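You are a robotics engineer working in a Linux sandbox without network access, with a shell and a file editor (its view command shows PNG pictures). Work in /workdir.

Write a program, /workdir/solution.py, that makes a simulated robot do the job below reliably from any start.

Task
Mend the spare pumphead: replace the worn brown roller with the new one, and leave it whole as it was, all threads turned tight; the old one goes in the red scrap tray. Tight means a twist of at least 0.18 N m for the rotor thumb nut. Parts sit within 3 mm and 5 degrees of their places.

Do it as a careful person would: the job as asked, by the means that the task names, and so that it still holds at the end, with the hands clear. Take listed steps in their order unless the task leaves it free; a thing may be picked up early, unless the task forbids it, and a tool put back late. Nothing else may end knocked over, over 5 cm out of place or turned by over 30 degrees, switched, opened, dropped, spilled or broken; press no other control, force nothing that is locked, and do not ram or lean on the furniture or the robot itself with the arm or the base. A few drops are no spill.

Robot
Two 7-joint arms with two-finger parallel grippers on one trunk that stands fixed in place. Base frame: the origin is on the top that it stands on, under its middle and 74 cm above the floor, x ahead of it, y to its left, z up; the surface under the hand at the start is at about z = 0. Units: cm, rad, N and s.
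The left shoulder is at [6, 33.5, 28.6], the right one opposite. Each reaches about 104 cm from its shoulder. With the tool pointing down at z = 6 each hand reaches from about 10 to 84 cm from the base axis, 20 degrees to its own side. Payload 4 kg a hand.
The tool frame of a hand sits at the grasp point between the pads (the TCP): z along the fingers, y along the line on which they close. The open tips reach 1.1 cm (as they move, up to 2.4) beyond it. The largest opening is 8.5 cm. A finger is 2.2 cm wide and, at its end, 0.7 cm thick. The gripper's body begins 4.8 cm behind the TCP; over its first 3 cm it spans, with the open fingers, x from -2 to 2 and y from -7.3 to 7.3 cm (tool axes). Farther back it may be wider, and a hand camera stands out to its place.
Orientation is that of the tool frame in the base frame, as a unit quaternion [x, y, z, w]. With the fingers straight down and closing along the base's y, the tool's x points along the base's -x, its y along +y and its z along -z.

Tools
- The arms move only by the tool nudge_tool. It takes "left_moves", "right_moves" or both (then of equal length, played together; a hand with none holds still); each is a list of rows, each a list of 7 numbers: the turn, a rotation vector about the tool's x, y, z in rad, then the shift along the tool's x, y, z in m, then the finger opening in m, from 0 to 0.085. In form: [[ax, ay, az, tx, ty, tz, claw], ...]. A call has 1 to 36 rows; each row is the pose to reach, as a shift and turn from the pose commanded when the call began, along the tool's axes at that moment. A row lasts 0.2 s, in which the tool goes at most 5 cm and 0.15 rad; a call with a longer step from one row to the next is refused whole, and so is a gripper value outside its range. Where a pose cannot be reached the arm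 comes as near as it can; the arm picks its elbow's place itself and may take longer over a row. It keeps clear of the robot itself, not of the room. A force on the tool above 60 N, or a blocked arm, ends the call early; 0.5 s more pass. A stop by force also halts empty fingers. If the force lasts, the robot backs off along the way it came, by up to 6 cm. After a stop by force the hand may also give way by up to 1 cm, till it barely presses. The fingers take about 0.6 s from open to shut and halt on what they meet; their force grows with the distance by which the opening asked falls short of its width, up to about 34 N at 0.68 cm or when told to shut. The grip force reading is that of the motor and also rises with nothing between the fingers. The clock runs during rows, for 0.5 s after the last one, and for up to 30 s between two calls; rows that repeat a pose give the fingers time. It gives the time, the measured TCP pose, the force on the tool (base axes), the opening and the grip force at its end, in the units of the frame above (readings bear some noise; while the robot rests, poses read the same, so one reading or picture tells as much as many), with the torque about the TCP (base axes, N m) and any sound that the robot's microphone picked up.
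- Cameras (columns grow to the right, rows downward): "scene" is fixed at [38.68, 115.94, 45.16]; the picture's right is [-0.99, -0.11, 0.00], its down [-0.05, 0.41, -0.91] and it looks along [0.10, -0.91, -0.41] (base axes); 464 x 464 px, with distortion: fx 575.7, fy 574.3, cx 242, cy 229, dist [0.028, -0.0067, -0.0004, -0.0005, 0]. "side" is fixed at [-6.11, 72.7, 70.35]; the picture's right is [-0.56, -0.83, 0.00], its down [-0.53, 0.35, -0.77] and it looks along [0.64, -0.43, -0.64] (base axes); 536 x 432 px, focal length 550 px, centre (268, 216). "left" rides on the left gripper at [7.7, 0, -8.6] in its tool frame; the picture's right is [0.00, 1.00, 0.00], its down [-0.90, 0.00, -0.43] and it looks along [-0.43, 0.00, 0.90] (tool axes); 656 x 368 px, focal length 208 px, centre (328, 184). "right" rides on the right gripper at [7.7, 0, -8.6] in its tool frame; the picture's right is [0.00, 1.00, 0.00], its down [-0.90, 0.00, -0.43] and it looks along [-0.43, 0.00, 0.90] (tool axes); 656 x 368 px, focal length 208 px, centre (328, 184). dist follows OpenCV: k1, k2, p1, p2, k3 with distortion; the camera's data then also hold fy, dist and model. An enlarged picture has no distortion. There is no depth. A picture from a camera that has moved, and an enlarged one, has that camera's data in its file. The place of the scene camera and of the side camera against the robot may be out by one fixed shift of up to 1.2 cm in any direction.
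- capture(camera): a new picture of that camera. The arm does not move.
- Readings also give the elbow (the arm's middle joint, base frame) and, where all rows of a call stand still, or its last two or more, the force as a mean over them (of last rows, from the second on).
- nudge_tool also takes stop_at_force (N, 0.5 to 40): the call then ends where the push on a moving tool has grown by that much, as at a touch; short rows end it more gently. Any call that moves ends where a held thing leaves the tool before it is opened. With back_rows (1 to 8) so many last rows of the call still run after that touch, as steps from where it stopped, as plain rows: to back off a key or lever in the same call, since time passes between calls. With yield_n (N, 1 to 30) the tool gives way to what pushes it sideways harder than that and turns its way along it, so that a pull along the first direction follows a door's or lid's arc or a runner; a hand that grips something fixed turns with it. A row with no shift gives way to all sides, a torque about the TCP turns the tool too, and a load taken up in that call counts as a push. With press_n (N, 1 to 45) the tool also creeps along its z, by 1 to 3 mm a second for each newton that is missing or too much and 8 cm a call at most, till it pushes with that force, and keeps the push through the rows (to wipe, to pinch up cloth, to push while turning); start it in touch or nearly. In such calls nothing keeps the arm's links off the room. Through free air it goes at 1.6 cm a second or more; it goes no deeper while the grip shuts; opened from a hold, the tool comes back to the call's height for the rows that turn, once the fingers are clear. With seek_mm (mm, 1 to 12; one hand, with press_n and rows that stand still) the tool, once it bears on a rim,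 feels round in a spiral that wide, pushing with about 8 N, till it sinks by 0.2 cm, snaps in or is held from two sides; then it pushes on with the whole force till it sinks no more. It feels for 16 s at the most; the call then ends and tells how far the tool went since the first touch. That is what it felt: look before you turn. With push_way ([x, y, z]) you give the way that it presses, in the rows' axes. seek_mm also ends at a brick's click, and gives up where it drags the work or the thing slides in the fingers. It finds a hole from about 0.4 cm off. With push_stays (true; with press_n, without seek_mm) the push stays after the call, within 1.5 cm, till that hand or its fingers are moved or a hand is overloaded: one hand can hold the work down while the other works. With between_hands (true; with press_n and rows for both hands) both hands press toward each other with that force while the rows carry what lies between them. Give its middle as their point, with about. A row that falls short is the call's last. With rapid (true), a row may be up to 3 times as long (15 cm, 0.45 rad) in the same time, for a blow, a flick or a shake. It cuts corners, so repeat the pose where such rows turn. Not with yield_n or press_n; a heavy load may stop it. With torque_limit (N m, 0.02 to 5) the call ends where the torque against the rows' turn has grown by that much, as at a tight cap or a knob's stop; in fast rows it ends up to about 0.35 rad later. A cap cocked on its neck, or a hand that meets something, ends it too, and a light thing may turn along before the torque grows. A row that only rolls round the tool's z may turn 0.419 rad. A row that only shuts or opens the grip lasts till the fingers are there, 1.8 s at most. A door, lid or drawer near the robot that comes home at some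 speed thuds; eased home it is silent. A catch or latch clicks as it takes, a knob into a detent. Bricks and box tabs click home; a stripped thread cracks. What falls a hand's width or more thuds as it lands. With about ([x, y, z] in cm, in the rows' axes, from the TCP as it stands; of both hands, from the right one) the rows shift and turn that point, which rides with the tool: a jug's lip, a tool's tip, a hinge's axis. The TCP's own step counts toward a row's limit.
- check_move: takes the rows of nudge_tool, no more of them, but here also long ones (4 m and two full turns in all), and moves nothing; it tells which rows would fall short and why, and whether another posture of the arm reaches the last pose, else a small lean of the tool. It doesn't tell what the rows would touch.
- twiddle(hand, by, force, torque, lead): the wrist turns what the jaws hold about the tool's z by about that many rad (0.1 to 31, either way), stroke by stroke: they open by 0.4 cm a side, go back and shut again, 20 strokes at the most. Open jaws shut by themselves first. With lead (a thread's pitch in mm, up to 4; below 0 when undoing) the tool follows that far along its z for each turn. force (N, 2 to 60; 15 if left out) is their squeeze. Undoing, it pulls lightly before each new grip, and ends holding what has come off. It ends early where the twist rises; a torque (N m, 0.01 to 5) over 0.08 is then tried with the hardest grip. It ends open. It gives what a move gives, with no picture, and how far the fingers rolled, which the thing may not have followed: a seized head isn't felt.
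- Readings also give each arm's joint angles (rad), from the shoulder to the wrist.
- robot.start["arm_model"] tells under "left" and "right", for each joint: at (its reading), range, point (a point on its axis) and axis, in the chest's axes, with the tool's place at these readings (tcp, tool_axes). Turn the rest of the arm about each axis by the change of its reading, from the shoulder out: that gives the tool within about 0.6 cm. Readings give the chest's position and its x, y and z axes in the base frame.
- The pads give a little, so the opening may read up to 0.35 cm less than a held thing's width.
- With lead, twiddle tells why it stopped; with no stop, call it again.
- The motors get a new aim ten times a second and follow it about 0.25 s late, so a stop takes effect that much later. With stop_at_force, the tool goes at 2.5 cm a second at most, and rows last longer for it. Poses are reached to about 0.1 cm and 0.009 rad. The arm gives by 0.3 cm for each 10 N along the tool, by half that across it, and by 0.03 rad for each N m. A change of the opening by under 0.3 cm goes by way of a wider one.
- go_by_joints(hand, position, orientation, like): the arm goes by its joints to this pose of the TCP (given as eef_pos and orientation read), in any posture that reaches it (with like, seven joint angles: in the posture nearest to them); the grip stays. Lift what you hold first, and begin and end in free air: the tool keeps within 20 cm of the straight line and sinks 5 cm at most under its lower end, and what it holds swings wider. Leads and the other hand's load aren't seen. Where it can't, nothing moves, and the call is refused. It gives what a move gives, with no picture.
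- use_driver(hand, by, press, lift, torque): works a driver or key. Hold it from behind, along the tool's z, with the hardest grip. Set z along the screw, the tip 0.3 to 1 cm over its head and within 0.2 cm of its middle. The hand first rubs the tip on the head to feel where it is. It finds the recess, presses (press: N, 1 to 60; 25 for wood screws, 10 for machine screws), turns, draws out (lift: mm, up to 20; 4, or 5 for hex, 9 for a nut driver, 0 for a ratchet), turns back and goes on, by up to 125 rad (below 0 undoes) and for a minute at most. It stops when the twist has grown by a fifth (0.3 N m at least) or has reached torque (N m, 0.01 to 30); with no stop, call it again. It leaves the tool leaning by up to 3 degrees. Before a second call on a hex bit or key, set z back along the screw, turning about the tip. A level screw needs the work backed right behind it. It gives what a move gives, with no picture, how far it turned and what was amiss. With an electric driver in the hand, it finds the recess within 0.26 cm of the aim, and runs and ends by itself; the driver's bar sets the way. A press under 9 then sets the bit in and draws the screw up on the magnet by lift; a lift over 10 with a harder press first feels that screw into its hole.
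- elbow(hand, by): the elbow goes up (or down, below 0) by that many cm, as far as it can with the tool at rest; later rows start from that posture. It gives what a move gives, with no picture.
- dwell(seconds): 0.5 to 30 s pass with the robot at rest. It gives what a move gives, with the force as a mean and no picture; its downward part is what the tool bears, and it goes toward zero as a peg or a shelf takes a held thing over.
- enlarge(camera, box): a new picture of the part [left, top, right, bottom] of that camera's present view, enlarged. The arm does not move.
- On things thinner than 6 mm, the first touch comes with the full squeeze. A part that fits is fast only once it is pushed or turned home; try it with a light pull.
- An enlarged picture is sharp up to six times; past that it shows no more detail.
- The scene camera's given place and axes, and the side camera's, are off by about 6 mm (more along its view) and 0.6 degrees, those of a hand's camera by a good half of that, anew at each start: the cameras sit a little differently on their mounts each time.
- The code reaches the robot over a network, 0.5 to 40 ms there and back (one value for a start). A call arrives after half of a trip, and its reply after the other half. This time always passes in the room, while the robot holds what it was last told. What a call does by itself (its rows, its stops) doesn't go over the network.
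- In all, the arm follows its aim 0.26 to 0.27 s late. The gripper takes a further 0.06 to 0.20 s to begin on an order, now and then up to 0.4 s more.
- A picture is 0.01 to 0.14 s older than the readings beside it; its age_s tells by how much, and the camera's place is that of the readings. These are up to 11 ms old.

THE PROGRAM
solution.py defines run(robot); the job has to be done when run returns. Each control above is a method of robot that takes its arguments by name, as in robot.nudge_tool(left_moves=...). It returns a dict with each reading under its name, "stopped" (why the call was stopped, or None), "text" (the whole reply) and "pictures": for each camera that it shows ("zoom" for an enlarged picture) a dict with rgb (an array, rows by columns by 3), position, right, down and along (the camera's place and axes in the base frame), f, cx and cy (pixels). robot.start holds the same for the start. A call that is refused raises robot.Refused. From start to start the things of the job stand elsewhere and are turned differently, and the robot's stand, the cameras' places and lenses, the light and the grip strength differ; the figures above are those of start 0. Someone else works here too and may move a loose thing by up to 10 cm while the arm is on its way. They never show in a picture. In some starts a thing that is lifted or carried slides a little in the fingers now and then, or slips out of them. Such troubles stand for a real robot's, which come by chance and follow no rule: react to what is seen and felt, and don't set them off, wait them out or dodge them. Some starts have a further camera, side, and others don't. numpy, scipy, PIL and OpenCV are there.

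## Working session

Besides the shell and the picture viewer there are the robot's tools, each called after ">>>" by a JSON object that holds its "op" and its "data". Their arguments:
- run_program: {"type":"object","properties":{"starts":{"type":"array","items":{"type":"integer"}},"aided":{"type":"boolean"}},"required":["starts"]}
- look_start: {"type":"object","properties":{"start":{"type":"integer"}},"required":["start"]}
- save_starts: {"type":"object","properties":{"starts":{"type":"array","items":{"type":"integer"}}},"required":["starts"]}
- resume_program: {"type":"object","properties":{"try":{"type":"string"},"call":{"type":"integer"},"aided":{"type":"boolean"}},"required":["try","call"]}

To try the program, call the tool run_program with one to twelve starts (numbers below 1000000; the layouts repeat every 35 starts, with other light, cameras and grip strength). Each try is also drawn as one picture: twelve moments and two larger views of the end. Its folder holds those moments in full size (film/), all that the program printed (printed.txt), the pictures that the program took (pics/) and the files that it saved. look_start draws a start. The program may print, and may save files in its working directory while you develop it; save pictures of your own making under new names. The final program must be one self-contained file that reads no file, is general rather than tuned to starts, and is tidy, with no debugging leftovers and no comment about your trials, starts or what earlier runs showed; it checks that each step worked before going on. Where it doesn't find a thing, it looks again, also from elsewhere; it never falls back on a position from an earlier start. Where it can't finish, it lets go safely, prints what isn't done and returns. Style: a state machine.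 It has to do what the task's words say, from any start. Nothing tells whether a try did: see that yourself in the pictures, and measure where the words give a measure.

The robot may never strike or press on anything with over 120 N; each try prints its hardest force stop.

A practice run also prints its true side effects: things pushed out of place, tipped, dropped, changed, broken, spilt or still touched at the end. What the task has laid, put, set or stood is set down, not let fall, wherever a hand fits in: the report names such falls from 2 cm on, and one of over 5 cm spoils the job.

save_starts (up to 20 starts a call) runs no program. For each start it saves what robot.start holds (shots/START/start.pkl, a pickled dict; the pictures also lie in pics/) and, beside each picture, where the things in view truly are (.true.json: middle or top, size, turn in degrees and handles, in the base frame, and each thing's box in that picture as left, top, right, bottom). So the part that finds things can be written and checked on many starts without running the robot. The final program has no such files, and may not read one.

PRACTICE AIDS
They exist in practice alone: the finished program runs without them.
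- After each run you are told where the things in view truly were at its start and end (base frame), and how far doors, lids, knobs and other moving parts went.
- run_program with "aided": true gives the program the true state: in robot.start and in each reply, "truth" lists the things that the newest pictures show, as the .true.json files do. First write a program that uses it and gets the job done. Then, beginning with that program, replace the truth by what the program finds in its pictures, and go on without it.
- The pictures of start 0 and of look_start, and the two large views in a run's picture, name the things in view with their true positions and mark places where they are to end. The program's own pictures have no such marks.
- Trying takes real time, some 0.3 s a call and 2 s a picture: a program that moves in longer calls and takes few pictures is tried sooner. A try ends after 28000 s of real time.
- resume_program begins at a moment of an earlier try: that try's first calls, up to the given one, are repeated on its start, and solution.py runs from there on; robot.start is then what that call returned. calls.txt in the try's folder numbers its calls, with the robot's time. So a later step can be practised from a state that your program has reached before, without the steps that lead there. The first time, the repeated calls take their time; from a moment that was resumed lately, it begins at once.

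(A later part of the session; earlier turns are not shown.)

```bash
cd /workdir; cat src/e_hand.py; cat src/z_dev.py
```

```text
# ---------------------------------------------------------------- the hands

TRAVEL = 16.0       # the TCP's height on the way, with nothing in the fingers
MAX_TWIST = 2.45    # how far the wrist is turned either way from its middle
ROOM = 1.6          # how much wider than a part the fingers open


def raised(stance, by):
    return stance + [0, 0, by, 0, 0]


def hand_balls(opening):
    """The hand as balls [x, y, z, radius] in its own frame: fingers, links, body, camera, wrist."""
    half, tip = opening / 2, tip_reach(opening)
    side = np.array([[-0.6, half + 0.4, 0.5 - tip, 0.5], [0.6, half + 0.4, 0.5 - tip, 0.5],
                     [0, half + 0.6, 2.2 - tip, 1.0], [0, half + 1.5, 5.2 - tip, 1.9],
                     [0, 5.4, 7.5, 2.0], [-6, 2.5, 16, 2.5]])
    return np.vstack([side, side * [1, -1, 1, 1], [-8.3, 0, 10.1, 2.3], [3.7, 0, 10.5, 2.3],
                      [[0, 0, z, 4.6] for z in (11, 18, 25, 32)]])


def lowest(stance, balls, posts, margin=0.0):
    """The least height of a stance at which these balls stay over the table and the posts."""
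    undersides = stance[:3] + balls[:, :3] @ hand_axes(*stance[3:]).T - balls[:, 3:] * UP
    return stance[2] + rise_over(undersides, posts, margin + balls[:, 3])


def crowding(stance, balls, posts):
    """A cost that grows as these balls come near the posts."""
    centres = stance[:3] + balls[:, :3] @ hand_axes(*stance[3:]).T
    gaps = np.array([np.hypot(np.maximum(outside(centres, post), 0), np.maximum(centres[:, 2] - post.high, 0))
                     for post in posts]) - balls[:, 3]
    return float((np.maximum(2 - gaps.min(1), 0) ** 2).sum())


class Hand:
    """One arm with its gripper and camera."""

    def __init__(self, robot, side):
        self.robot, self.side, self.reading = robot, side, robot.start
        model = robot.start["arm_model"][side]
        self.shoulder = at(model["point"][0], model["point"][1][2]) + robot.start["chest position"]
        self.wrist_sense = -np.sign(np.dot(model["axis"][6], model["tool_axes"][2]))
        self.aim = self.place, self.axes    # the pose that the arm is believed to be told
        self.gap = 8.5                      # the opening that the fingers are told
        self.sounds = ""
        self.camera = Camera(robot.start["pictures"][side])
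        self.camera.refer_to(self.place, self.axes)
        self.mounts = [self.camera.given_place]     # the camera's place on the hand, as each picture gives it
        self.trim, self.cast, self.calibrated = np.zeros(6), None, False
        _, azimuth, _, twist, _ = self.polar(self.stance)
        self.lookout = self.from_polar([30.0, azimuth, 51.0, np.clip(twist, -2.6, 2.6), 0.0])
        self.porch = self.from_polar([32.0, azimuth, 46.0, 0.0, 0.0])       # on the way to the rest
        self.rest = self.from_polar([58.0, azimuth, 85.0, 0.0, 1.4])        # over the other arm's way

    def read(self, name):
        return np.array(self.reading[f"{self.side}_{name}"], float)

    @property
    def place(self):
        return self.read("eef_pos")

    @property
    def axes(self):
        return Rotation.from_quat(self.read("orientation")).as_matrix() @ TOOL_AXES

    @property
    def opening(self):
        return float(self.read("gripper_width"))

    @property
    def stance(self):
        place, axes = self.aim
        by_wrist = bearing(place - self.shoulder) + np.pi + self.wrist_sense * self.read("joint angles")[6]
        yaw = by_wrist + wrap(bearing((axes[1, 1], -axes[0, 1])) - by_wrist)
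        return np.array([*place, yaw, np.arctan2(-axes[2, 0], axes[2, 2])])

    @property
    def twist(self):
        return self.polar(self.stance)[3]

    @property
    def parked(self):
        return self.place[2] > self.lookout[2] + 5

    # Ways are laid out as [radius, azimuth, z, twist, pitch] round the shoulder,
    # so that they keep their distance from it and the wrist stays within its range.

    def polar(self, stance):
        azimuth = bearing(stance[:3] - self.shoulder)
        return np.array([apart(stance, self.shoulder), azimuth, stance[2], stance[3] - azimuth - np.pi, stance[4]])

    def from_polar(self, polar):
        radius, azimuth, z, twist, pitch = polar
        return np.array([*(self.shoulder[:2] + radius * heading(azimuth)), z, twist + azimuth + np.pi, pitch])

    def unwound(self, stance):
        """The same stance with the wrist turned least."""
        twist = self.polar(stance)[3]
        return stance + [0, 0, 0, wrap(twist) - twist, 0]

    def over(self, xy, z, twist=None):
        """An upright stance as near over a place as the arm easily gets."""
        twist = np.clip(self.twist, -2.0, 2.0) if twist is None else twist
        offset = np.asarray(xy)[:2] - self.shoulder[:2]
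        return self.from_polar([np.clip(np.linalg.norm(offset), 23, 62), bearing(offset), z, twist, 0.0])

    def spans(self, stance):
        """Whether the wrist's distance from the shoulder and its twist are within the arm's range."""
        wrist = stance[:3] + 31 * hand_axes(*stance[3:])[:, 2]
        return 24.0 < np.linalg.norm(wrist - self.shoulder) < 71.5 and abs(self.polar(stance)[3]) <= MAX_TWIST + 0.01

    def way(self, stances, pace, turn_pace=0.13):
        """The stances, a row apart, that lead from the present one through these."""
        corners, way = [self.polar(stance) for stance in (self.stance, *stances)], []
        for a, b in zip(corners, corners[1:]):
            d = b - a
            length, angle = np.linalg.norm([d[0], d[1] * max(a[0], b[0]), d[2]]), np.hypot(d[1] + d[3], d[4])
            shares = np.linspace(0, 1, int(max(length / pace, angle / turn_pace)) + 2)[1:]
            way += [self.from_polar(a + share * d) for share in shares]
        return way

    def poses(self, stances, pace, turn_pace=0.13):
        return [(stance[:3], hand_axes(*stance[3:])) for stance in self.way(stances, pace, turn_pace)]

    def corners_to(self, stance):
        """The corners of a way that crosses over all things and ends over a stance."""
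        here, there = self.stance, raised(stance, max(TRAVEL - stance[2], 0))
        if self.parked:
            return [self.porch, there]
        return [raised(here, TRAVEL - here[2]), there] if here[2] < TRAVEL - 1 else [there]

    def rows(self, poses):
        place, tool = self.aim[0], self.aim[1] @ TOOL_AXES
        rows, last = [], np.zeros(3)
        for there, axes in poses:
            short = rotvec_of(tool.T @ axes @ TOOL_AXES)
            long = short * (1 - 2 * np.pi / (np.linalg.norm(short) + 1e-9))
            last = long if np.linalg.norm(long - last) < np.linalg.norm(short - last) - 1 else short
            rows.append([*last.tolist(), *((there - place) @ tool / 100).tolist(), self.gap / 100])
        return {f"{self.side}_moves": rows}

    def can_reach(self, stance):
        poses = self.poses(self.corners_to(stance) + [stance], 14.0, 0.45)
        return "short" not in self.robot.check_move(**self.rows(poses[-36:]))["text"]

    def take_reading(self, reading):
        self.reading = reading
        self.aim = self.place, self.axes
        self.sounds += f" {reading.get('heard', '')}"
        return reading["stopped"]

    def play(self, poses, **options):
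        """Runs rows through these poses; gives why the call was stopped, if it was."""
        stopped = self.take_reading(self.robot.nudge_tool(**self.rows(poses), **options))
        if not stopped and "press_n" not in options and np.linalg.norm(self.place - poses[-1][0]) < 1.0:
            self.aim = poses[-1]
        return stopped

    def go(self, *stances, pace=3.5):
        """A move through free air. Half of what it misses by is taken as a bias and made up for in the next.

        A hand that leans to a side swings the elbow out, so such a move is made in short stretches."""
        poses = self.poses(stances, pace)
        lean = max(abs(pitch * np.sin(twist)) for *_, twist, pitch in map(self.polar, self.way(stances, pace)))
        stretch = 3 if lean > 0.25 else 22
        for first in range(0, len(poses), stretch):
            if first:
                self.raise_elbow()
            place, axes = poses[first:first + stretch][-1]
            stopped = self.play(poses[first:first + stretch])
            miss, turned = self.place - place, rotvec_of(self.axes @ axes.T)
            if stopped or np.linalg.norm(miss) > 1.0 or np.linalg.norm(turned) > 0.08:
                self.aim = self.place, self.axes
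                raise Trouble(f"the {self.side} hand did not get to its place ({stopped or 'it fell short'})")
        self.aim = place + 0.5 * miss, turn(0.4 * turned) @ axes

    def travel(self, stance):
        self.go(*self.corners_to(stance))
        self.raise_elbow()

    def raise_elbow(self):
        """Brings the elbow back up if it has swung out to a side."""
        out, elbow = heading(bearing(self.place - self.shoulder)), self.read("elbow") - self.shoulder
        if abs(out[0] * elbow[1] - out[1] * elbow[0]) > 15:
            self.take_reading(self.robot.elbow(hand=self.side, by=15))

    def settle(self, stance):
        for _ in range(3):
            self.go(stance, pace=1.5)
            if np.linalg.norm(self.place - stance[:3]) < 0.1:
                return

    def feel(self, rise, pace, force):
        """A move straight up or down that ends at a touch; tells whether it was ended."""
        place, axes = self.aim
        heights = np.linspace(0, rise, min(int(abs(rise) / pace), 35) + 2)[1:]
        return bool(self.play([(place + z * UP, axes) for z in heights], stop_at_force=force))

    def seek(self, width_mm, force):
        """Presses down and feels round for the hole."""
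        down = -UP @ self.aim[1] @ TOOL_AXES
        self.play([self.aim] * 4, press_n=force, seek_mm=width_mm, push_way=down.tolist())

    def set_fingers(self, gap):
        self.gap = min(gap, 8.5)
        self.play([self.aim] * 2)

    def twiddle(self, **options):
        stopped = self.take_reading(self.robot.twiddle(hand=self.side, **options))
        self.gap = 0.0 if self.read("gripper_force") > 5 else self.opening
        return stopped or ""

    def park(self):
        if not self.parked:
            self.go(*self.corners_to(self.porch), self.rest)

    def view_of(self, picture):
        self.mounts.append((picture["position"] - self.place) @ self.axes)
        return View(picture, self)

    def look(self):
        return self.view_of(self.robot.capture(camera=self.side)["pictures"][self.side])

    def look_at(self, point, half):
        """An enlarged picture of what lies within half of a point."""
        local, size = (point - self.place) @ self.axes, self.camera.size
        reach = np.clip(half * self.camera.scale(local), 30, size[1] / 2)
        middle = np.clip(self.camera.project(local), reach, size - reach)
        box = [int(v) for v in (*(middle - reach), *(middle + reach))]
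        return self.view_of(self.robot.enlarge(camera=self.side, box=box)["pictures"]["zoom"])




# ======== development wrapper (not part of the final program)
import pickle as _pickle, time as _time, traceback as _tb
_DRILL = __DRILL__      # chance of an injected drop near the head, per carry
class _Rec:
    def __init__(s, robot):
        s.r, s.Refused, s.start, s.f, s.n, s.now, s.truth = robot, robot.Refused, robot.start, open('log.pkl', 'wb'), 0, 0.0, {}
        s.rng = np.random.default_rng(int(abs(sum(robot.start['left_joint angles'])) * 1000) + __SEED__); s.drop = None; s.dropped = {}
        s.save('start', {}, robot.start)
    def save(s, name, kw, r):
        q = dict(r)
        if 'pictures' in q: q['pictures'] = {k: dict(p, rgb=cv2.imencode('.png', np.asarray(p['rgb']))[1]) for k, p in q['pictures'].items()}
        _pickle.dump((name, kw, q), s.f); s.f.flush(); s.now = r.get('time', s.now); s.n += 1
        for t in r.get('truth') or []:
            if 'centre' in t: s.truth[t['name']] = t
    def inject(s, kw):
        job = s.job; hand = job.hand; key = hand.side + '_moves'; rows = kw[key]
        pts = [hand.aim[0] + hand.aim[1] @ TOOL_AXES @ np.array(r[3:6]) * 100 for r in rows]
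        d = np.array([apart(p, job.bench.head) for p in pts])
        ks = [k for k in range(1, len(rows)) if (d[k] - s.drop) * (d[k - 1] - s.drop) <= 0]
        if not ks: return None
        k = max(ks[0] - 1, 0); s.drop = None; w = min(hand.opening + 1.2, 8.5) / 100
        new = rows[:k] + [rows[min(j, len(rows) - 1)][:6] + [w] for j in range(k, k + 4)]
        new += [new[-1][:6] + [w]] * 2 + [new[-1][:6] + [0.0]] * 4
        r = dict(s.r.nudge_tool(**{key: new})); r['stopped'] = 'DRILL: the held thing left the tool'
        return r
    def __getattr__(s, name):
        def call(**kw):
            try: r = (name == 'nudge_tool' and s.drop is not None and s.inject(kw)) or getattr(s.r, name)(**kw)
            except s.Refused as e:
                s.save(name, kw, {'refused': str(e)}); raise
            s.save(name, kw, r)
            if name in ('twiddle', 'elbow') or (name == 'nudge_tool' and (r['stopped'] or 'press_n' in kw or r.get('heard'))):
                side = kw.get('hand') or ('left' if 'left_moves' in kw else 'right')
                _note(' ', name, {k: v for k, v in kw.items() if 'moves' not in k and k not in ('hand', 'push_way')}, r[side + '_eef_pos'], 'F', r[side + '_ft_force'], 'w', r[side + '_gripper_width'], 'j7', r[side + '_joint angles'][6], r.get('fingers rolled', ''), r.get('heard', ''), (r['stopped'] or '').replace('the force on the tool changed by as much as was asked', 'touch').split('; the commanded')[0][:170])
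            return r
        return call
_REC = []
_NAMES = {'cover': 'clear rotor cover', 'thumb nut': 'rotor thumb nut', 'collar': 'brass collar', 'disc': 'rotor disc', 'worn roller': 'worn brown roller', 'new roller': 'new roller'}
def _fmt(x):
    if isinstance(x, np.ndarray): return np.array2string(x, precision=2, suppress_small=True, max_line_width=200)
    if isinstance(x, (float, np.floating)): return f'{x:.2f}'
    if isinstance(x, tuple): return ' '.join(map(_fmt, x))
    return str(x)
def _note(*a):
    with open('notes.txt', 'a') as f: print(f'{_REC[0].n:4d} {_REC[0].now:6.1f}', *map(_fmt, a), file=f)
def _true(part):
    t = _REC[0].truth.get(_NAMES[part.name])
    return ('true', t['centre'], 'tilt', t.get('tilt')) if t else ''
def _trace(cls, name, show):
    f = getattr(cls, name)
    def g(self, *a, **k):
        r = f(self, *a, **k); show(self, a, r); return r
    g.__name__ = name; setattr(cls, name, g)
def _state(name):
    f = getattr(Job, name)
    def g(self):
        _note('==', name, self.part.name if self.steps else '', self.hand.side, *((self.part.middle(self.part.pose), 'tilt', np.degrees(tilt_of(self.part.pose)), _true(self.part)) if name == 'found' else ()))
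        try: return f(self)
        except Exception as e:
            _note('!!', repr(e)[:300]); raise
    g.__name__ = name; setattr(Job, name, g)
for _n in 'survey calibrate find_worn reach_mounted reach_loose unscrew lift set_aside scrap inspect found bring push_home start_thread tighten hunt recover finish give_up'.split():
    _state(_n)
_glide = Job.glide
def _glide_drill(self, stance):
    rec = _REC[0]; key = len(self.steps)
    if rec.dropped.get(key, 0) < 1 and rec.rng.random() < _DRILL:
        rec.drop = rec.rng.uniform(0.8, 9.5); rec.dropped[key] = 1; _note('   drill at', rec.drop)
    try: _glide(self, stance)
    finally: rec.drop = None
Job.glide = _glide_drill
_comb = Bench.comb
def _comb_saved(self, views, part, centre):
    rec = _REC[0]; t0 = _time.process_time()
    state = dict(n=rec.n, part=part.name, centre=centre, head=self.head, pins=self.pins, scrap=self.scrap, spares=self.spares, parts=[(p.pose, p.mounted, p.home) for p in self.parts],
                 views=[{k: v for k, v in vars(view).items() if k not in ('slopes', 'level', 'hues', 'brightness')} | {'png': cv2.imencode('.png', np.clip(np.exp(view.level) - 11.5, 0, 255).astype(np.uint8))[1]} for view in views], truth=rec.truth.get(_NAMES[part.name]))
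    _pickle.dump(state, open(f'comb_{rec.n}.pkl', 'wb'))
    rec.quiet = True; r = _comb(self, views, part, centre); rec.quiet = False
    _note('   comb', part.name, r, 'mid', None if r is None else part.middle(r), _true(part), 'cpu', _time.process_time() - t0)
    return r
Bench.comb = _comb_saved
_trace(Bench, 'judge', lambda s, a, r: vars(_REC[0]).get('quiet') or _note('   judge', a[1].name, r))
_trace(Bench, 'see_head', lambda s, a, r: _note('   head', r if r is None or s.head is None else r - s.head))
_trace(Bench, 'place_head', lambda s, a, r: _note('   place_head', s.head, [np.round(h.trim, 3).tolist() for h in s.hands if h.trim.any()]))
_trace(Bench, 'spot_tray', lambda s, a, r: _note('   tray', r))
_trace(Bench, 'red_round', lambda s, a, r: _note('   red', r))
_trace(Job, 'choose', lambda s, a, r: _note('   choose', s.hand.side, r, 'polar', s.hand.polar(r)[[0, 3]], 'of', len(a[0])))
_trace(Job, 'check_hold', lambda s, a, r: _note('   hold', s.hold, 'w', s.hand.opening))
_trace(Job, 'seen_seated', lambda s, a, r: _note('   seated', r))
def run(robot):
    t0 = _time.time(); rec = _Rec(robot); _REC.append(rec)
    try:
        rec.job = job = Job(rec)
        if __NUTLESS__: job.steps = job.steps[:-2]
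        job.run()
    except Exception: _note(_tb.format_exc()); _tb.print_exc()
    print('real', round(_time.time() - t0), 'cpu', round(_time.process_time()))
```

```bash
cd /workdir; cat src/f_scene.py; cat src/d_things.py
```

```text
# ---------------------------------------------------------------- what is known of the bench

LEANING = 0.2       # the tilt from which a part no longer counts as upright


def widened(posts, margin):
    return [post._replace(radius=post.radius + margin) for post in posts]


class Bench:
    """Where the things are, and the looks that tell it."""

    def __init__(self, hands):
        self.hands, self.chart = hands, Chart()
        self.cover, self.nut, self.collar, self.disc, self.worn, self.new = self.parts = make_parts()
        self.head = None            # the pumphead's pose
        self.pins = []              # the three rollers' homes
        self.scrap = None           # the middles of the red and the green tray
        self.spares = None

    def robot_posts(self):
        return [Post(*hand.shoulder[:2], 5.5, 0, 45) for hand in self.hands] + [Post(0, 0, 5.5, 0, 60)]

    def head_posts(self):
        """The plate, the body, the rotor with its ring and shaft, the pins and the sound rollers."""
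        if self.head is None:
            return []
        x, y, yaw = self.head[[0, 1, 5]]
        posts = [Post(x, y, 6.4, 0, 1.0, 4, yaw), Post(x, y, 5.24, 0, 3.0, 8, yaw), Post(x, y, 3.1, 0, 3.5),
                 Post(x, y, 4.35, 0, 4.0, bore=3.65), Post(x, y, 0.55, 0, 6.0), Post(x, y, 0.3, 0, SHAFT_TOP)]
        for home in self.pins:
            x, y, _ = placed(home[:3], self.head)
            posts += [Post(x, y, 0.3, 0, PIN_TOP)] + [Post(x, y, 1.0, 0, 5.9)] * (home is not self.worn.home)
        return posts

    def part_posts(self, but=None):
        return [post for part in self.parts if part is not but and part.pose is not None
                for post in part.posts(part.pose)]

    def solids(self, but=None):
        """What a part can rest on."""
        floors = [Post(*xy, 5.5, 0, 0.4) for xy in (self.scrap, self.spares) if xy is not None]
        return self.head_posts() + self.part_posts(but) + floors

    def obstacles(self, but=None):
        """The same with the trays' rims."""
        trays = ((self.scrap, 7.8, 2.8), (self.spares, 6.7, 1.2))
        return self.solids(but) + [Post(*xy, radius, 0, top) for xy, radius, top in trays if xy is not None]

    def seat_of(self, part):
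        return pose_from(placed(part.home[:3], self.head), axes_of(self.head) @ axes_of(part.home))

    def is_seated(self, part, pose):
        return np.linalg.norm(pose[:3] - self.seat_of(part)[:3]) < 0.3 and tilt_of(pose) * part.girth < 0.2

    def by_head(self, part, pose, within=9.0):
        """Whether a part is so near the pumphead that it may touch it."""
        return apart(part.middle(pose), self.head) < within + part.girth

    def place_head(self, pose):
        self.head = pose
        for part in self.parts:
            if part.mounted:
                part.pose = self.seat_of(part)

    def set_mounted(self, part, home=None):
        part.home = part.home if home is None else home
        part.mounted, part.pose = True, self.seat_of(part)

    def free_spot(self, part, hands):
        """A bare place for a part, near the pumphead, with room for the fingers and easy to reach."""
        chart = self.chart
        free = chart.bare & chart.top & (chart.distances(self.head) > 8.0)
        for post in self.obstacles(but=part) + widened(self.robot_posts(), 6.0):
            free &= outside(chart.grid, post) > 0
        room = chart.room(free) - part.girth
        cost = chart.distances(self.head) + 4 * np.maximum(7 - room, 0) + 1000 * (room < 2.5)
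        cost += 2 * np.maximum(14 - chart.room(chart.top), 0)
        for hand in hands:
            radius = chart.distances(hand.shoulder)
            cost += 3 * np.maximum(np.abs(radius - 46) - 14, 0) + 1000 * (np.abs(radius - 47) > 21)
        if cost.min() > 1000:
            raise Trouble(f"there is no room to set the {part.name} down")
        return chart.grid[np.unravel_index(cost.argmin(), cost.shape)]

    # ---- looking for the pumphead and the trays

    def overview(self, hand, posts=()):
        view = hand.look()
        if hand.cast is None:
            view.cast = hand.cast = self.chart.cast_of(view)
        self.chart.add(view, self.robot_posts() + self.head_posts() + self.part_posts() + list(posts),
                       renew=self.head is not None and view.place[2] < 45)
        return view

    def see_head(self, hand, poses, reach, posts=()):
        """A close look for the pumphead near one of these poses."""
        views = [hand.look_at(poses[0][:3] + 2 * UP, 8.5 + reach)]
        posts = list(posts) + [Post(*poses[0][:2], 1.5, 7.0, 12.1 if self.cover.mounted else 9.5)]
        pose = search(views, body_outline, poses, reach, posts)
        pose, share = fit(views, body_outline, pose, [1, 1, 0 if hand.calibrated else 0.5, 0, 0, 0.1], posts, 0.3)
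        return pose if share > 0.5 else None

    def spot_head(self, hand, view):
        other = 1 - view.likeness(TABLE) - view.hue_likeness(RED) - view.hue_likeness(GREEN)
        yaw = 0.0 if self.head is None else self.head[5]
        for xy in self.chart.sightings(view, other, 6.0, 1.5, self.robot_posts()):
            pose = self.see_head(hand, [pose_at(xy, 0, yaw + a) for a in np.linspace(-0.75, 0.75, 16)], 3.0)
            if pose is not None:
                return pose_at(pose, 0.0, pose[5])
        return None

    def spot_tray(self, _, view, tint=RED):
        places = self.chart.sightings(view, view.likeness(tint), 5.0, 1.0, count=1)
        return places[0] if places else None

    def share_of(self, tint, views, points, posts=()):
        """How many of these points, of those in sight, have a tint's hue."""
        likeness = [0.0]
        for view in views:
            seen = view.sees(points) & in_sight(points, view.place, posts)
            likeness += list(sample(view.hue_likeness(tint), view.project(points))[seen])
        return float(np.mean(likeness))

    def red_round(self, hand, xy, radius, posts):
        """How much of a ring round a place lies in the scrap tray."""
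        ring = circle(radius, 0.4, xy)[:, :3]
        return self.share_of(RED, [hand.look_at(at(xy, 0.4), radius + 1.5)], ring, posts)

    # ---- looking for the parts

    def judge(self, views, part, pose, spread, posts=()):
        """Fits a part near a pose. Gives the pose, and how well outline and colour bear it out."""
        pose, share = fit(views, part.outline, pose, [*spread, 0.0], posts)
        if part.holes:
            spins = [pose + [0, 0, 0, 0, 0, a] for a in np.arange(-THIRD / 2, THIRD / 2, 0.06)]
            pose = search(views, part.outline_with_holes, spins, 0.05, posts)
            pose, share = fit(views, part.outline_with_holes, pose, [*spread, 0.1], posts)
        body = placed(circle(0.6 * part.radius, part.high - 0.2, count=24)[:, :3], pose)
        return pose, share * min(1.0, 0.3 + 2 * self.share_of(part.tint, views, body, posts))

    def rises(self, part, pose, shifts):
        """How far a part has to rise from a pose, at each of these shifts, to rest on what is under it."""
        posts = [post for post in self.solids(but=part) if apart(post, pose) < post.radius + part.high + 8]
        return rise_over(placed(part.shell(inset=0.15), pose) + shifts[:, None], posts)

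    def tilted(self, part, xy, tilt, count):
        """Poses of a part on the table with this tilt, toward so many sides, and its drum over a place."""
        poses, yaw = [], 0.0 if part.pose is None else part.pose[5]
        for side in np.arange(count) * 2 * np.pi / count:
            pose = np.array([0.0, 0.0, 0.0, *(tilt * heading(side)), yaw])
            pose[:2] = xy[:2] - part.middle(pose)[:2]
            pose[2] = rise_over(placed(part.shell(), pose), [post for post in self.solids(part) if post.high < 0.5])
            poses.append(pose)
        return poses

    def resting_poses(self, part, xy):
        """The ways in which a part can stand or lie on the table, in groups of one kind each."""
        kinds = [(np.pi, 1), (0.75, 16)] * (part is self.nut) + [(0.0, 1), (np.pi / 2, 24)]
        return [self.tilted(part, xy, tilt, count) for tilt, count in kinds]

    def see_part(self, hand, part, groups, reach):
        """A close look for a part near these groups of poses. Gives its pose, or None."""
        views = [hand.look_at(part.middle(groups[0][0]), part.girth + reach + 1.5)]
        posts, best, best_score = self.solids(but=part), None, 0.55 if part is self.cover else 0.68
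        for poses in groups:
            tilt = 0.15 if LEANING < tilt_of(poses[0]) < 3.0 else 0.0
            start = search(views, part.outline, poses, reach, posts)
            pose, score = self.judge(views, part, start, [1, 1, 0.03 if hand.calibrated else 0.5, tilt, tilt], posts)
            if score > best_score and views[0].sees(placed(circle(part.radius, part.high)[:, :3], pose)).mean() > 0.8:
                best, best_score = pose + [0, 0, part.middle(start)[2] - part.middle(pose)[2], 0, 0, 0], score + 0.03
        return best

    def spot_part(self, hand, view, part):
        """Looks for a part that lies free on the table."""
        posts = self.robot_posts() + widened(self.head_posts() + self.part_posts(but=part), 0.5)
        for xy in self.chart.sightings(view, view.likeness(part.tint), part.radius, (part.low + part.high) / 2, posts):
            pose = self.see_part(hand, part, self.resting_poses(part, xy), max(1.5, 0.35 * part.high))
            if pose is not None:
                return pose
        return None

    def comb(self, views, part, centre):
        """Looks in several views for a part that rests in any pose on or against the things round a place."""
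        step = np.clip(0.5 / np.hypot(part.girth, part.high / 2), 0.2, 0.35)
        most = np.pi / 2 + np.pi / 2 * (part is self.nut)
        tilts = np.linspace(0, most, int(most / step) + 1)
        poses = [pose for tilt in tilts
                 for pose in self.tilted(part, centre, tilt, 1 + int(2 * np.pi * np.sin(tilt) / step))]
        starts = [] if part.home is None else [self.seat_of(part)]
        for shift in level_shifts(10.0, 5.0):
            if np.linalg.norm(shift) < 12.0:
                trials = [pose + [*shift, 0, 0, 0] for pose in poses]
                start = search(views, part.outline, trials, 2.4, rise=partial(self.rises, part))
                starts.append(fit(views, part.outline, start, [1, 1, 1, 0.3, 0.3, 0], self.solids(but=part), 0.5)[0])
        pose, score = max((self.judge(views, part, start, [0.5, 0.5, 0.5, 0.2, 0.2], self.solids(but=part))
                           for start in starts), key=lambda result: result[1])
        return pose if score > 0.62 else None


# ---------------------------------------------------------------- the things

PIN_CIRCLE, PIN_TOP, SHAFT_TOP = 2.1, 6.5, 8.5
THIRD = 2 * np.pi / 3


class Part:
    """A turned part of the pumphead: its shape, how it is gripped and mounted, and where it is."""

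    def __init__(self, name, tint, drum, grip, seat, entry, foot=None, bore=0.35, holes=(), rims=()):
        self.name, self.tint = name, tint
        self.radius, self.low, self.high = drum     # the drum that the fingers take
        self.foot = foot or self.radius             # its radius below the drum
        self.girth = max(self.foot, self.radius)
        self.even = self.low == 0                   # both its ends are alike
        self.bore, self.holes, self.rims = bore, holes, rims
        self.grip = grip            # the TCP's height over its foot
        self.seat = seat            # its foot's height when mounted
        self.entry = entry          # its foot's height where it meets what it is mounted on
        self.pose = None
        self.mounted = False
        self.home = None            # its pose on the pumphead, in the pumphead's frame

    def outline(self, eye, holes=False):
        rows = [drum(self.radius, self.low, self.high, eye)]
        if self.bore and not 0 < eye[2] < self.high:
            centres = [(0.0, 0.0), *(self.holes if holes else ())]
            rows += [circle(self.bore, self.high * (eye[2] > 0), centre, 14) for centre in centres]
        body = [Post(0, 0, self.radius + 0.1, self.low, self.high), Post(0, 0, self.foot - 0.1, 0.1, self.low - 0.4)]
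        for rim in (circle(self.foot - 0.05, z, count=20) for z in self.rims):
            rows.append(rim[in_sight(rim[:, :3], eye, body)])
        return np.vstack(rows)

    def outline_with_holes(self, eye):
        return self.outline(eye, holes=True)

    def shell(self, inset=0.0):
        """Points on its surface."""
        rings = [(self.foot, z) for z in np.linspace(0, self.low, int(self.low / 2.5) + 2)]
        rings += [(self.radius, (self.low + self.high) / 2), (self.radius, self.high)]
        rings += [(self.radius / 2, 0.0)] * (self.radius > 2)
        return np.vstack([circle(radius - inset, z, count=int(4 * radius) + 6)[:, :3] for radius, z in rings])

    def middle(self, pose):
        """The middle of the drum."""
        return placed((self.low + self.high) / 2 * UP, pose)

    def width(self, axis):
        """Its width between the fingers, with its axis as given in the hand's frame."""
        return self.high if abs(axis[1]) > 0.7 else 2 * self.radius

    def posts(self, pose):
        if tilt_of(pose) > 0.3:
            points = placed(self.shell(), pose)
            return [Post(*points.mean(0)[:2], np.hypot(self.girth, self.high / 2), 0, points[:, 2].max())]
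        x, y, z = pose[:3]
        return [Post(x, y, self.foot, z, z + self.low), Post(x, y, self.radius, z + self.low, z + self.high)]


def make_parts():
    holes = [PIN_CIRCLE * heading(k * THIRD) for k in range(3)]
    return (Part("cover", NAVY, (1.4, 7.1, 8.93), grip=9.7, seat=3.0, entry=4.0, foot=4.75, bore=0, rims=(0, 6.82)),
            Part("thumb nut", BLACK, (1.25, 0.6, 1.7), grip=2.7, seat=7.8, entry=SHAFT_TOP, foot=0.75, rims=(0,)),
            Part("collar", BRASS, (1.1, 0.0, 1.2), grip=2.65, seat=6.6, entry=SHAFT_TOP),
            Part("disc", STEEL, (2.8, 0.0, 0.6), grip=2.1, seat=6.0, entry=SHAFT_TOP, holes=holes),
            Part("worn roller", BROWN, (1.0, 0.0, 2.4), grip=3.5, seat=3.5, entry=PIN_TOP),
            Part("new roller", WHITE, (1.0, 0.0, 2.4), grip=3.5, seat=3.5, entry=PIN_TOP))


def body_outline(eye):
    """The pumphead's square plate and eight-sided body."""
    rows = np.vstack([polygon(6.4, 1.0, 4, 16), contour(polygon(5.24, 0.0, 8, 7), 1.0, 2.95, eye)])
    return rows[in_sight(rows[:, :3], eye, [Post(0, 0, 5.1, 1.0, 2.9), Post(0, 0, 3.1, 3.0, 6.6)])]


def whole_outline(eye):
    """The same with the disc and the cover's knob."""
    rows = np.vstack([body_outline(eye), circle(2.8, 6.53)])
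    return np.vstack([rows[in_sight(rows[:, :3], eye, [Post(0, 0, 1.5, 7.0, 12.1)])], drum(1.4, 10.05, 12.0, eye)])


# ---------------------------------------------------------------- the table

class Chart:
    """The table from above: how far it goes and where it is bare."""

    CELL = 0.5

    def __init__(self):
        self.grid = np.dstack(np.meshgrid(np.arange(-15, 95, self.CELL), np.arange(-95, 95, self.CELL), indexing="ij"))
        self.bare = np.zeros(self.grid.shape[:2], bool)
        self.top = np.zeros(self.grid.shape[:2], bool)

    def distances(self, xy):
        return np.linalg.norm(self.grid - np.asarray(xy)[:2], axis=2)

    def laid_out(self, view, image, z, posts=()):
        """A picture laid on the level z, and where it shows something other than the hand and the posts."""
        eye, points = view.place, np.dstack([self.grid, np.full(self.top.shape, float(z))])
        seen = view.sees(points) & (self.distances(eye) < 2.2 * (eye[2] - z))
        seen[seen] = in_sight(eye + (points[seen] - eye) * eye[2] / (eye[2] - z), eye, posts)
        return sample(image, view.project(points)), seen

    def cast_of(self, view):
        """The table's hue in a view: the commonest one in front of the robot."""
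        hues, seen = self.laid_out(view, view.hues, 0.0)
        hues = hues[seen & (self.distances((20, 0)) < 35)]
        if len(hues) < 400:
            raise Trouble("the table is not in view")
        trials = hues[::len(hues) // 200]
        near = [(np.abs(hues - trial) < (0.05, 0.025)).all(1) for trial in trials]
        return hues[max(near, key=np.sum)].mean(0)

    def add(self, view, posts=(), renew=False):
        like, seen = self.laid_out(view, view.likeness(TABLE), 0.0, posts)
        self.bare = np.where(seen, like > 0.5, self.bare) if renew else self.bare | (seen & (like > 0.5))
        solid = cv2.morphologyEx((self.bare | self.top).astype(np.uint8), cv2.MORPH_OPEN, np.ones((7, 7), np.uint8))
        patches = cv2.findContours(solid, cv2.RETR_EXTERNAL, cv2.CHAIN_APPROX_SIMPLE)[0]
        if patches:
            hull = cv2.convexHull(max(patches, key=cv2.contourArea))
            self.top = cv2.fillConvexPoly(np.zeros_like(solid), hull, 1) > 0

    def within(self, inner, outer):
        size = int(outer / self.CELL)
        radii = np.hypot(*np.mgrid[-size:size + 1, -size:size + 1]) * self.CELL
        return ((radii >= inner) & (radii <= outer)).astype(np.float32)

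    def sightings(self, view, image, radius, z, posts=(), count=3):
        """The likeliest places on the table of a patch of this radius in a likeness picture."""
        like, seen = self.laid_out(view, image, z, posts)
        like, seen = like * seen, seen.astype(np.float32)
        core, ring = self.within(0, 0.85 * radius), self.within(1.6 * radius + 0.5, 1.6 * radius + 2.5)
        score = cv2.filter2D(like, -1, core / core.sum())
        score -= cv2.filter2D(like, -1, ring) / (cv2.filter2D(seen, -1, ring) + 1)
        score *= np.minimum(self.room(self.top) / 3, 1)
        places = []
        while len(places) < count and score.max() > 0.2:
            place = self.grid[np.unravel_index(score.argmax(), score.shape)]
            score[self.distances(place) < 2 * radius + 1] = 0
            for _ in range(3):
                weight = like * (self.distances(place) < 1.6 * radius + 0.5) + 1e-12
                place = np.tensordot(weight, self.grid, 2) / weight.sum()
            places.append(place)
        return places

    def room(self, mask):
        """Each cell's distance from the edge of a mask."""
        return cv2.distanceTransform(mask.astype(np.uint8), cv2.DIST_L2, 5) * self.CELL
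```

```bash
cd /workdir; cat src/a_geom.py src/b_view.py src/c_fit.py
```

```text
"""Replaces the worn roller of the spare pumphead.

Lengths are in cm and angles in rad, in the base frame unless said otherwise.
A pose is [x, y, z, tilt about x, tilt about y, yaw] of the middle of a thing's foot.
A stance is [x, y, z, yaw, pitch] of a hand. The hand's frame sits at the TCP, with z toward
the wrist, y along the closing line and the camera on the side of -x.
"""
from collections import namedtuple
from contextlib import suppress
from functools import cached_property, partial

import cv2
import numpy as np
from scipy.optimize import least_squares
from scipy.spatial.transform import Rotation


class Trouble(Exception):
    """Something did not go as it should; the step may be tried again."""


def first_found(results):
    return next((result for result in results if result is not None), None)


# ---------------------------------------------------------------- geometry

UP = np.array([0.0, 0.0, 1.0])
TOOL_AXES = np.diag([-1.0, 1.0, -1.0])      # the tool's axes in the hand's frame

# An upright prism that takes up room: round unless it has few sides, and hollow if it has a bore.
Post = namedtuple("Post", "x y radius low high sides yaw bore", defaults=(360, 0.0, -np.inf))


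def wrap(angle, period=2 * np.pi):
    return (angle + period / 2) % period - period / 2


def heading(angle):
    return np.array([np.cos(angle), np.sin(angle)])


def bearing(v):
    return float(np.arctan2(v[1], v[0]))


def at(xy, z):
    return np.array([xy[0], xy[1], z], float)


def apart(a, b):
    return float(np.hypot(a[0] - b[0], a[1] - b[1]))


def turn(rotvec):
    return Rotation.from_rotvec(rotvec).as_matrix()


def rotvec_of(axes):
    return Rotation.from_matrix(axes).as_rotvec()


def pose_at(xy, z=0.0, yaw=0.0):
    return np.array([xy[0], xy[1], z, 0.0, 0.0, yaw])


def axes_of(pose):
    return turn([pose[3], pose[4], 0.0]) @ turn(pose[5] * UP)


def pose_from(place, axes):
    x, y, z = axes[:, 2]
    tilt = np.arctan2(np.hypot(x, y), z) * heading(bearing((-y, x)))
    return np.array([*place, *tilt, bearing((turn([*tilt, 0.0]).T @ axes)[:, 0])])


def tilt_of(pose):
    return float(np.hypot(pose[3], pose[4]))


def placed(points, pose):
    return points @ axes_of(pose).T + pose[:3]


def hand_axes(yaw, pitch):
    return turn(yaw * UP) @ turn([0.0, pitch, 0.0])


def tip_reach(opening):
    """How far the finger tips stand beyond the TCP at an opening."""
    return np.sqrt(5.715 ** 2 - (opening / 2 - 0.55) ** 2) - 3.255


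def outside(points, post):
    """How far points lie outside a post, seen from above."""
    dx, dy = points[..., 0] - post.x, points[..., 1] - post.y
    radius = np.hypot(dx, dy)
    if post.sides < 12:
        radius = radius * np.cos(wrap(np.arctan2(dy, dx) - post.yaw, 2 * np.pi / post.sides))
    return np.maximum(radius - post.radius, post.bore - radius)


def rise_over(points, posts, margin=0.0):
    """How far a set of points has to rise to be clear of the table and of the posts under it."""
    ground = np.zeros(points.shape[:-1])
    for post in posts:
        ground = np.maximum(ground, post.high * (outside(points, post) < margin))
    return (ground - points[..., 2]).max(-1)


def in_sight(points, eye, posts):
    """Which points none of the posts hides from the eye."""
    seen = np.ones(points.shape[:-1], bool)
    ray = eye - points + 1e-9
    for post in posts:
        ends = [np.clip((z - points[..., 2]) / ray[..., 2], 0, 1) for z in (post.low, post.high)]
        off = points[..., :2] - (post.x, post.y)
        nearest = np.clip(-(off * ray[..., :2]).sum(-1) / (ray[..., :2] ** 2).sum(-1), *ends)
        seen &= (ends[1] <= ends[0]) | (outside(points + nearest[..., None] * ray, post) > 0)
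    return seen


# ---------------------------------------------------------------- pictures

# Colours are told against the table's, as logarithms, so that the light and the camera's cast drop out.
Tint = namedtuple("Tint", "red red_spread green green_spread darkest lightest")
TABLE = Tint(0.0, 0.13, 0.0, 0.06, -0.5, 9.0)
WHITE = Tint(0.29, 0.15, -0.01, 0.07, -0.15, 9.0)
STEEL = Tint(0.26, 0.18, 0.0, 0.08, -0.7, 9.0)
BLACK = Tint(0.28, 0.3, -0.01, 0.12, -9.0, -0.45)
BRASS = Tint(1.35, 0.8, 0.29, 0.22, -9.0, 9.0)
BROWN = Tint(0.94, 0.42, -0.03, 0.15, -9.0, 9.0)
NAVY = Tint(-0.03, 0.22, -0.07, 0.07, -9.0, -0.3)
RED = Tint(1.2, 0.7, -0.46, 0.26, -9.0, 9.0)
GREEN = Tint(-0.04, 0.35, 0.55, 0.33, -9.0, 9.0)


def sample(image, pixels):
    grid = np.clip(pixels, -1e4, 1e4).astype(np.float32)
    grid = grid.reshape(-1, grid.shape[-2], 2)
    values = cv2.remap(image, grid, None, cv2.INTER_LINEAR, borderMode=cv2.BORDER_REPLICATE)
    return values.reshape(pixels.shape[:-1] + image.shape[2:])


class Camera:
    """A hand camera's place, axes and lens; the trim corrects how it sits on its mount."""

    def __init__(self, picture):
        u, _, vt = np.linalg.svd(np.array([picture[k] for k in ("right", "down", "along")], float).T)
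        self.given_place, self.given_axes = np.array(picture["position"], float), u @ vt
        self.focal = float(picture["f"])
        self.middle = np.array([picture["cx"], picture["cy"]], float) - 0.5
        self.size = np.array(np.shape(picture["rgb"])[1::-1])
        self.trim = np.zeros(6)

    @property
    def place(self):
        return self.given_place + self.given_axes @ self.trim[:3]

    def refer_to(self, place, axes):
        """From now on the camera is told in this frame."""
        self.given_place, self.given_axes = (self.given_place - place) @ axes, axes.T @ self.given_axes

    def local(self, points):
        return (points - self.place) @ (self.given_axes @ turn(self.trim[3:]))

    def project(self, points):
        local = self.local(points)
        return self.middle + self.focal * local[..., :2] / np.maximum(local[..., 2:], 1e-3)

    def scale(self, point):
        """Pixels per cm at a point."""
        return self.focal / max(self.local(point)[2], 1.0)


class View(Camera):
    """A picture by a hand camera, with the hand as it stood."""

    def __init__(self, picture, hand):
        super().__init__(picture)
        self.level = np.log(np.asarray(picture["rgb"], np.float32) + 12)
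        self.trim, self.cast = hand.trim, hand.cast
        self.hand_axes, self.opening = hand.axes, hand.opening
        self.hand_place = self.given_place - hand.axes @ np.mean(hand.mounts, 0)
        self.slopes = {}

    def ride_with_hand(self):
        self.refer_to(self.hand_place, self.hand_axes)
        self.hand_place, self.hand_axes = np.zeros(3), np.eye(3)
        return self

    def sees(self, points):
        """Which points lie in the picture and are not behind the hand itself."""
        pixel = self.project(points)
        seen = ((pixel > 3) & (pixel < self.size - 4)).all(-1)
        eye, local = ((p - self.hand_place) @ self.hand_axes for p in (self.place, points))
        eye[1], local[..., 1] = 0.0, np.abs(local[..., 1])
        ray = local - eye + 1e-9
        tip, half = tip_reach(self.opening), self.opening / 2
        for low, high in (([-1.3, half + 0.03, -tip - 0.2], [1.3, half + 1.5, 4.0]),
                          ([-2.2, half - 0.1, 3.4 - tip], [2.2, 7.8, 9.0]),
                          ([-2.5, -1.0, 4.4], [2.5, 5.0, 12.0])):
            a, b = (low - eye) / ray, (high - eye) / ray
            enter, leave = np.minimum(a, b).max(-1), np.maximum(a, b).min(-1)
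            seen &= ~((enter < leave) & (enter < 1) & (leave > 0))
        return seen

    @cached_property
    def hues(self):
        """Red against blue, and green against both."""
        r, g, b = cv2.split(cv2.GaussianBlur(self.level, (0, 0), 0.8))
        return np.dstack([r - b, g - (r + b) / 2])

    @cached_property
    def brightness(self):
        """Brightness against that of the table nearby."""
        level = cv2.GaussianBlur(self.level.mean(2), (0, 0), 0.8)
        weight = self.hue_likeness(TABLE) * np.exp(2 * (level - level.max())) + 1e-6
        total, count = (cv2.blur(cv2.blur(image, (121, 121)), (121, 121)) for image in (weight * level, weight))
        return level - total / count

    def hue_likeness(self, tint):
        off = (self.hues - self.cast - (tint.red, tint.green)) / (tint.red_spread, tint.green_spread)
        return np.exp(-(off ** 2).sum(2) ** 2).astype(np.float32)

    def likeness(self, tint):
        """How well each pixel has a tint, from 0 to 1."""
        within = np.minimum(self.brightness - tint.darkest, tint.lightest - self.brightness)
        return self.hue_likeness(tint) * np.clip(0.5 + 5 * within, 0, 1)

    def edge_strength(self, pixels, normals, blur):
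        """The contrast of an edge with these normals at these pixels."""
        if blur not in self.slopes:
            level = cv2.GaussianBlur(self.level, (0, 0), blur)
            self.slopes[blur] = [cv2.Sobel(level, cv2.CV_32F, dx, 1 - dx, scale=(blur + 0.5) / 8) for dx in (1, 0)]
        gx, gy = (sample(slope, pixels) for slope in self.slopes[blur])
        nx, ny = normals[..., :1], normals[..., 1:]
        across, along = (np.linalg.norm(slope, axis=-1) for slope in (gx * nx + gy * ny, gy * nx - gx * ny))
        return np.maximum(across - 1.5 * along, 0)


# ---------------------------------------------------------------- outlines and their fit
# An outline is a function that gives, for an eye in the thing's own frame, rows of [point, tangent].

def circle(radius, z, centre=(0.0, 0.0), count=36):
    a = (np.arange(count) + 0.5) * 2 * np.pi / count
    c, s, zero = np.cos(a), np.sin(a), np.zeros(count)
    return np.column_stack([centre[0] + radius * c, centre[1] + radius * s, zero + z, -s, c, zero])


def polygon(apothem, z, sides, count):
    rows = []
    for k in range(sides):
        out, along = heading(2 * np.pi * k / sides), heading(2 * np.pi * k / sides + np.pi / 2)
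        for t in np.linspace(-0.85, 0.85, count) * apothem * np.tan(np.pi / sides):
            rows.append([*(apothem * out + t * along), z, *along, 0.0])
    return np.array(rows)


def contour(rim, low, high, eye):
    """Of an upright prism with this rim, the parts of its upper and lower edge that bound it."""
    facing = (eye[0] - rim[:, 0]) * rim[:, 4] - (eye[1] - rim[:, 1]) * rim[:, 3] > 0
    return np.vstack([rim[facing != (eye[2] > high)] + [0, 0, high, 0, 0, 0],
                      rim[facing == (eye[2] > low)] + [0, 0, low, 0, 0, 0]])


def drum(radius, low, high, eye):
    """The contour of an upright cylinder with eased edges."""
    rows = [contour(circle(radius - 0.04, 0.0), low + 0.03, high - 0.03, eye)]
    distance = np.hypot(eye[0], eye[1])
    if distance > 1.5 * radius:
        for side in (-1, 1):
            flank = radius * heading(bearing(eye) + side * np.arccos(radius / distance))
            rows += [[*flank, z, 0, 0, 1] for z in np.arange(low + 0.2, high - 0.1, 0.3)]
    return np.vstack(rows)


def visible_outline(view, outline, pose, posts):
    """The outline's points that show in a view, in the thing's frame, and their normals in the picture."""
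    axes = axes_of(pose)
    rows = outline((view.place - pose[:3]) @ axes)
    points = placed(rows[:, :3], pose)
    seen = view.sees(points) & in_sight(points, view.place, posts)
    tangents = (view.project(points + 0.01 * rows[:, 3:] @ axes.T) - view.project(points))[seen]
    tangents /= np.linalg.norm(tangents, axis=1, keepdims=True) + 1e-12
    return rows[seen, :3], tangents[:, ::-1] * (1, -1)


def support(strength):
    return strength ** 2 / (strength ** 2 + 0.025 ** 2)


def level_shifts(reach, step):
    ticks = np.arange(-np.ceil(reach / step), np.ceil(reach / step) + 1) * step
    return np.array([(x, y, 0.0) for x in ticks for y in ticks])


def search(views, outline, poses, reach, posts=(), rise=None):
    """Of these poses, each shifted level within a reach, the one whose outline lies best on the edges.

    With rise, a function of a pose and its shifts, each trial is also set to the height that it tells."""
    scale = views[0].scale(poses[0][:3])
    step = max(reach / 14, (4.5 if rise else 1.5) / scale)
    blur = round(np.clip(0.6 * step * scale, 1, 4))
    level = level_shifts(reach, step)
    best, best_score = poses[0], 0.0
    for pose in poses:
        shifts = level + rise(pose, level)[:, None] * UP if rise else level
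        scores = np.zeros(len(shifts))
        for view in views:
            points, normals = visible_outline(view, outline, pose, posts)
            if len(points) >= 12:
                pixels = view.project(placed(points, pose) + shifts[:, None])
                scores += support(view.edge_strength(pixels, normals, blur) / 2).mean(1)
        if scores.max() > best_score:
            best, best_score = pose + [*shifts[scores.argmax()], 0, 0, 0], scores.max()
    return best


def nearest_edges(view, pixels, normals, width):
    """Along each normal, the offset of the likeliest edge and the support that it gives."""
    offsets = np.arange(-np.ceil(width) - 1, np.ceil(width) + 1.1, 0.5)
    strength = view.edge_strength(pixels[:, None] + offsets[:, None] * normals[:, None], normals[:, None], 1)
    left, mid, right = strength[:, :-2], strength[:, 1:-1], strength[:, 2:]
    worth = ((mid >= left) & (mid > right)) * np.sqrt(mid) * np.exp(-(offsets[1:-1] / width) ** 2)
    pick = (np.arange(len(pixels)), worth.argmax(1))
    between = (left - right)[pick] / np.minimum(2 * (left - 2 * mid + right)[pick], -1e-9)
    return offsets[1:-1][pick[1]] + 0.5 * np.clip(between, -1, 1), support(mid[pick]) * (worth[pick] > 0)


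def edge_misses(view, outline, pose, free, posts, reach):
    """A row for each visible point: how far its edge is off, the edge's support, and how the free parts
    of the pose move the point. Lengths are in units of the width of the strip that is searched."""
    points, normals = visible_outline(view, outline, pose, posts)
    if len(points) < 12:
        return np.zeros((0, 2 + len(free)))
    pixels, width = view.project(placed(points, pose)), max(reach * view.scale(pose[:3]), 2.0)
    gap, weight = nearest_edges(view, pixels, normals, width)
    slopes = [((view.project(placed(points, pose + 1e-3 * np.eye(6)[k])) - pixels) * normals).sum(1) for k in free]
    return np.column_stack([gap / width, weight, *(1e3 * slope / width for slope in slopes)])


def fit(views, outline, pose, spread, posts=(), slack=0.2):
    """Pulls an outline onto the edges; spread tells how far each part of the pose may be off (0: not at all).

    Gives the pose and the share of the outline that lies on edges."""
    free = np.flatnonzero(spread)
    stiffness = 0.4 / np.array(spread, float)[free] ** 2
    first, pose, share = pose, pose.copy(), 0.0
    for reach in np.append(np.geomspace(slack, 0.08, 4), 0.08):
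        rows = np.vstack([edge_misses(view, outline, pose, free, posts, reach) for view in views])
        if len(rows) == 0:
            return pose, 0.0
        gap, weight, slope = rows[:, 0], rows[:, 1], rows[:, 2:]
        step = np.zeros(len(free))
        for _ in range(5):
            trust = weight / (1 + (2.5 * (gap - slope @ step)) ** 2) ** 2
            step = np.linalg.solve(slope.T * trust @ slope + np.diag(stiffness),
                                   slope.T @ (trust * gap) + stiffness * (first - pose)[free])
        pose[free] += step
        share = float(np.mean(weight * (np.abs(gap - slope @ step) < 0.7)))
    return pose, share


def fit_mount(views, outline, poses):
    """From the pose that one standing thing seems to have in each view: its true pose and the camera's trim.

    The views are left with that trim."""
    points = [visible_outline(view, outline, pose, ())[0] for view, pose in zip(views, poses)]
    marks = [view.project(placed(p, pose)) for view, p, pose in zip(views, points, poses)]

    def misses(values):
        rows = [values[3:] / [0.25, 0.25, 0.6, 0.005, 0.005, 0.005]]
        for view, p, mark in zip(views, points, marks):
            view.trim = values[3:]
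            rows.append(0.2 * (view.project(placed(p, pose_at(values, 0.0, values[2]))) - mark).ravel())
        return np.concatenate(rows)

    values = least_squares(misses, [*poses[0][[0, 1, 5]], *np.zeros(6)], loss="soft_l1", x_scale="jac").x
    for view in views:
        view.trim = values[3:]
    return pose_at(values, 0.0, values[2]), values[3:]
```

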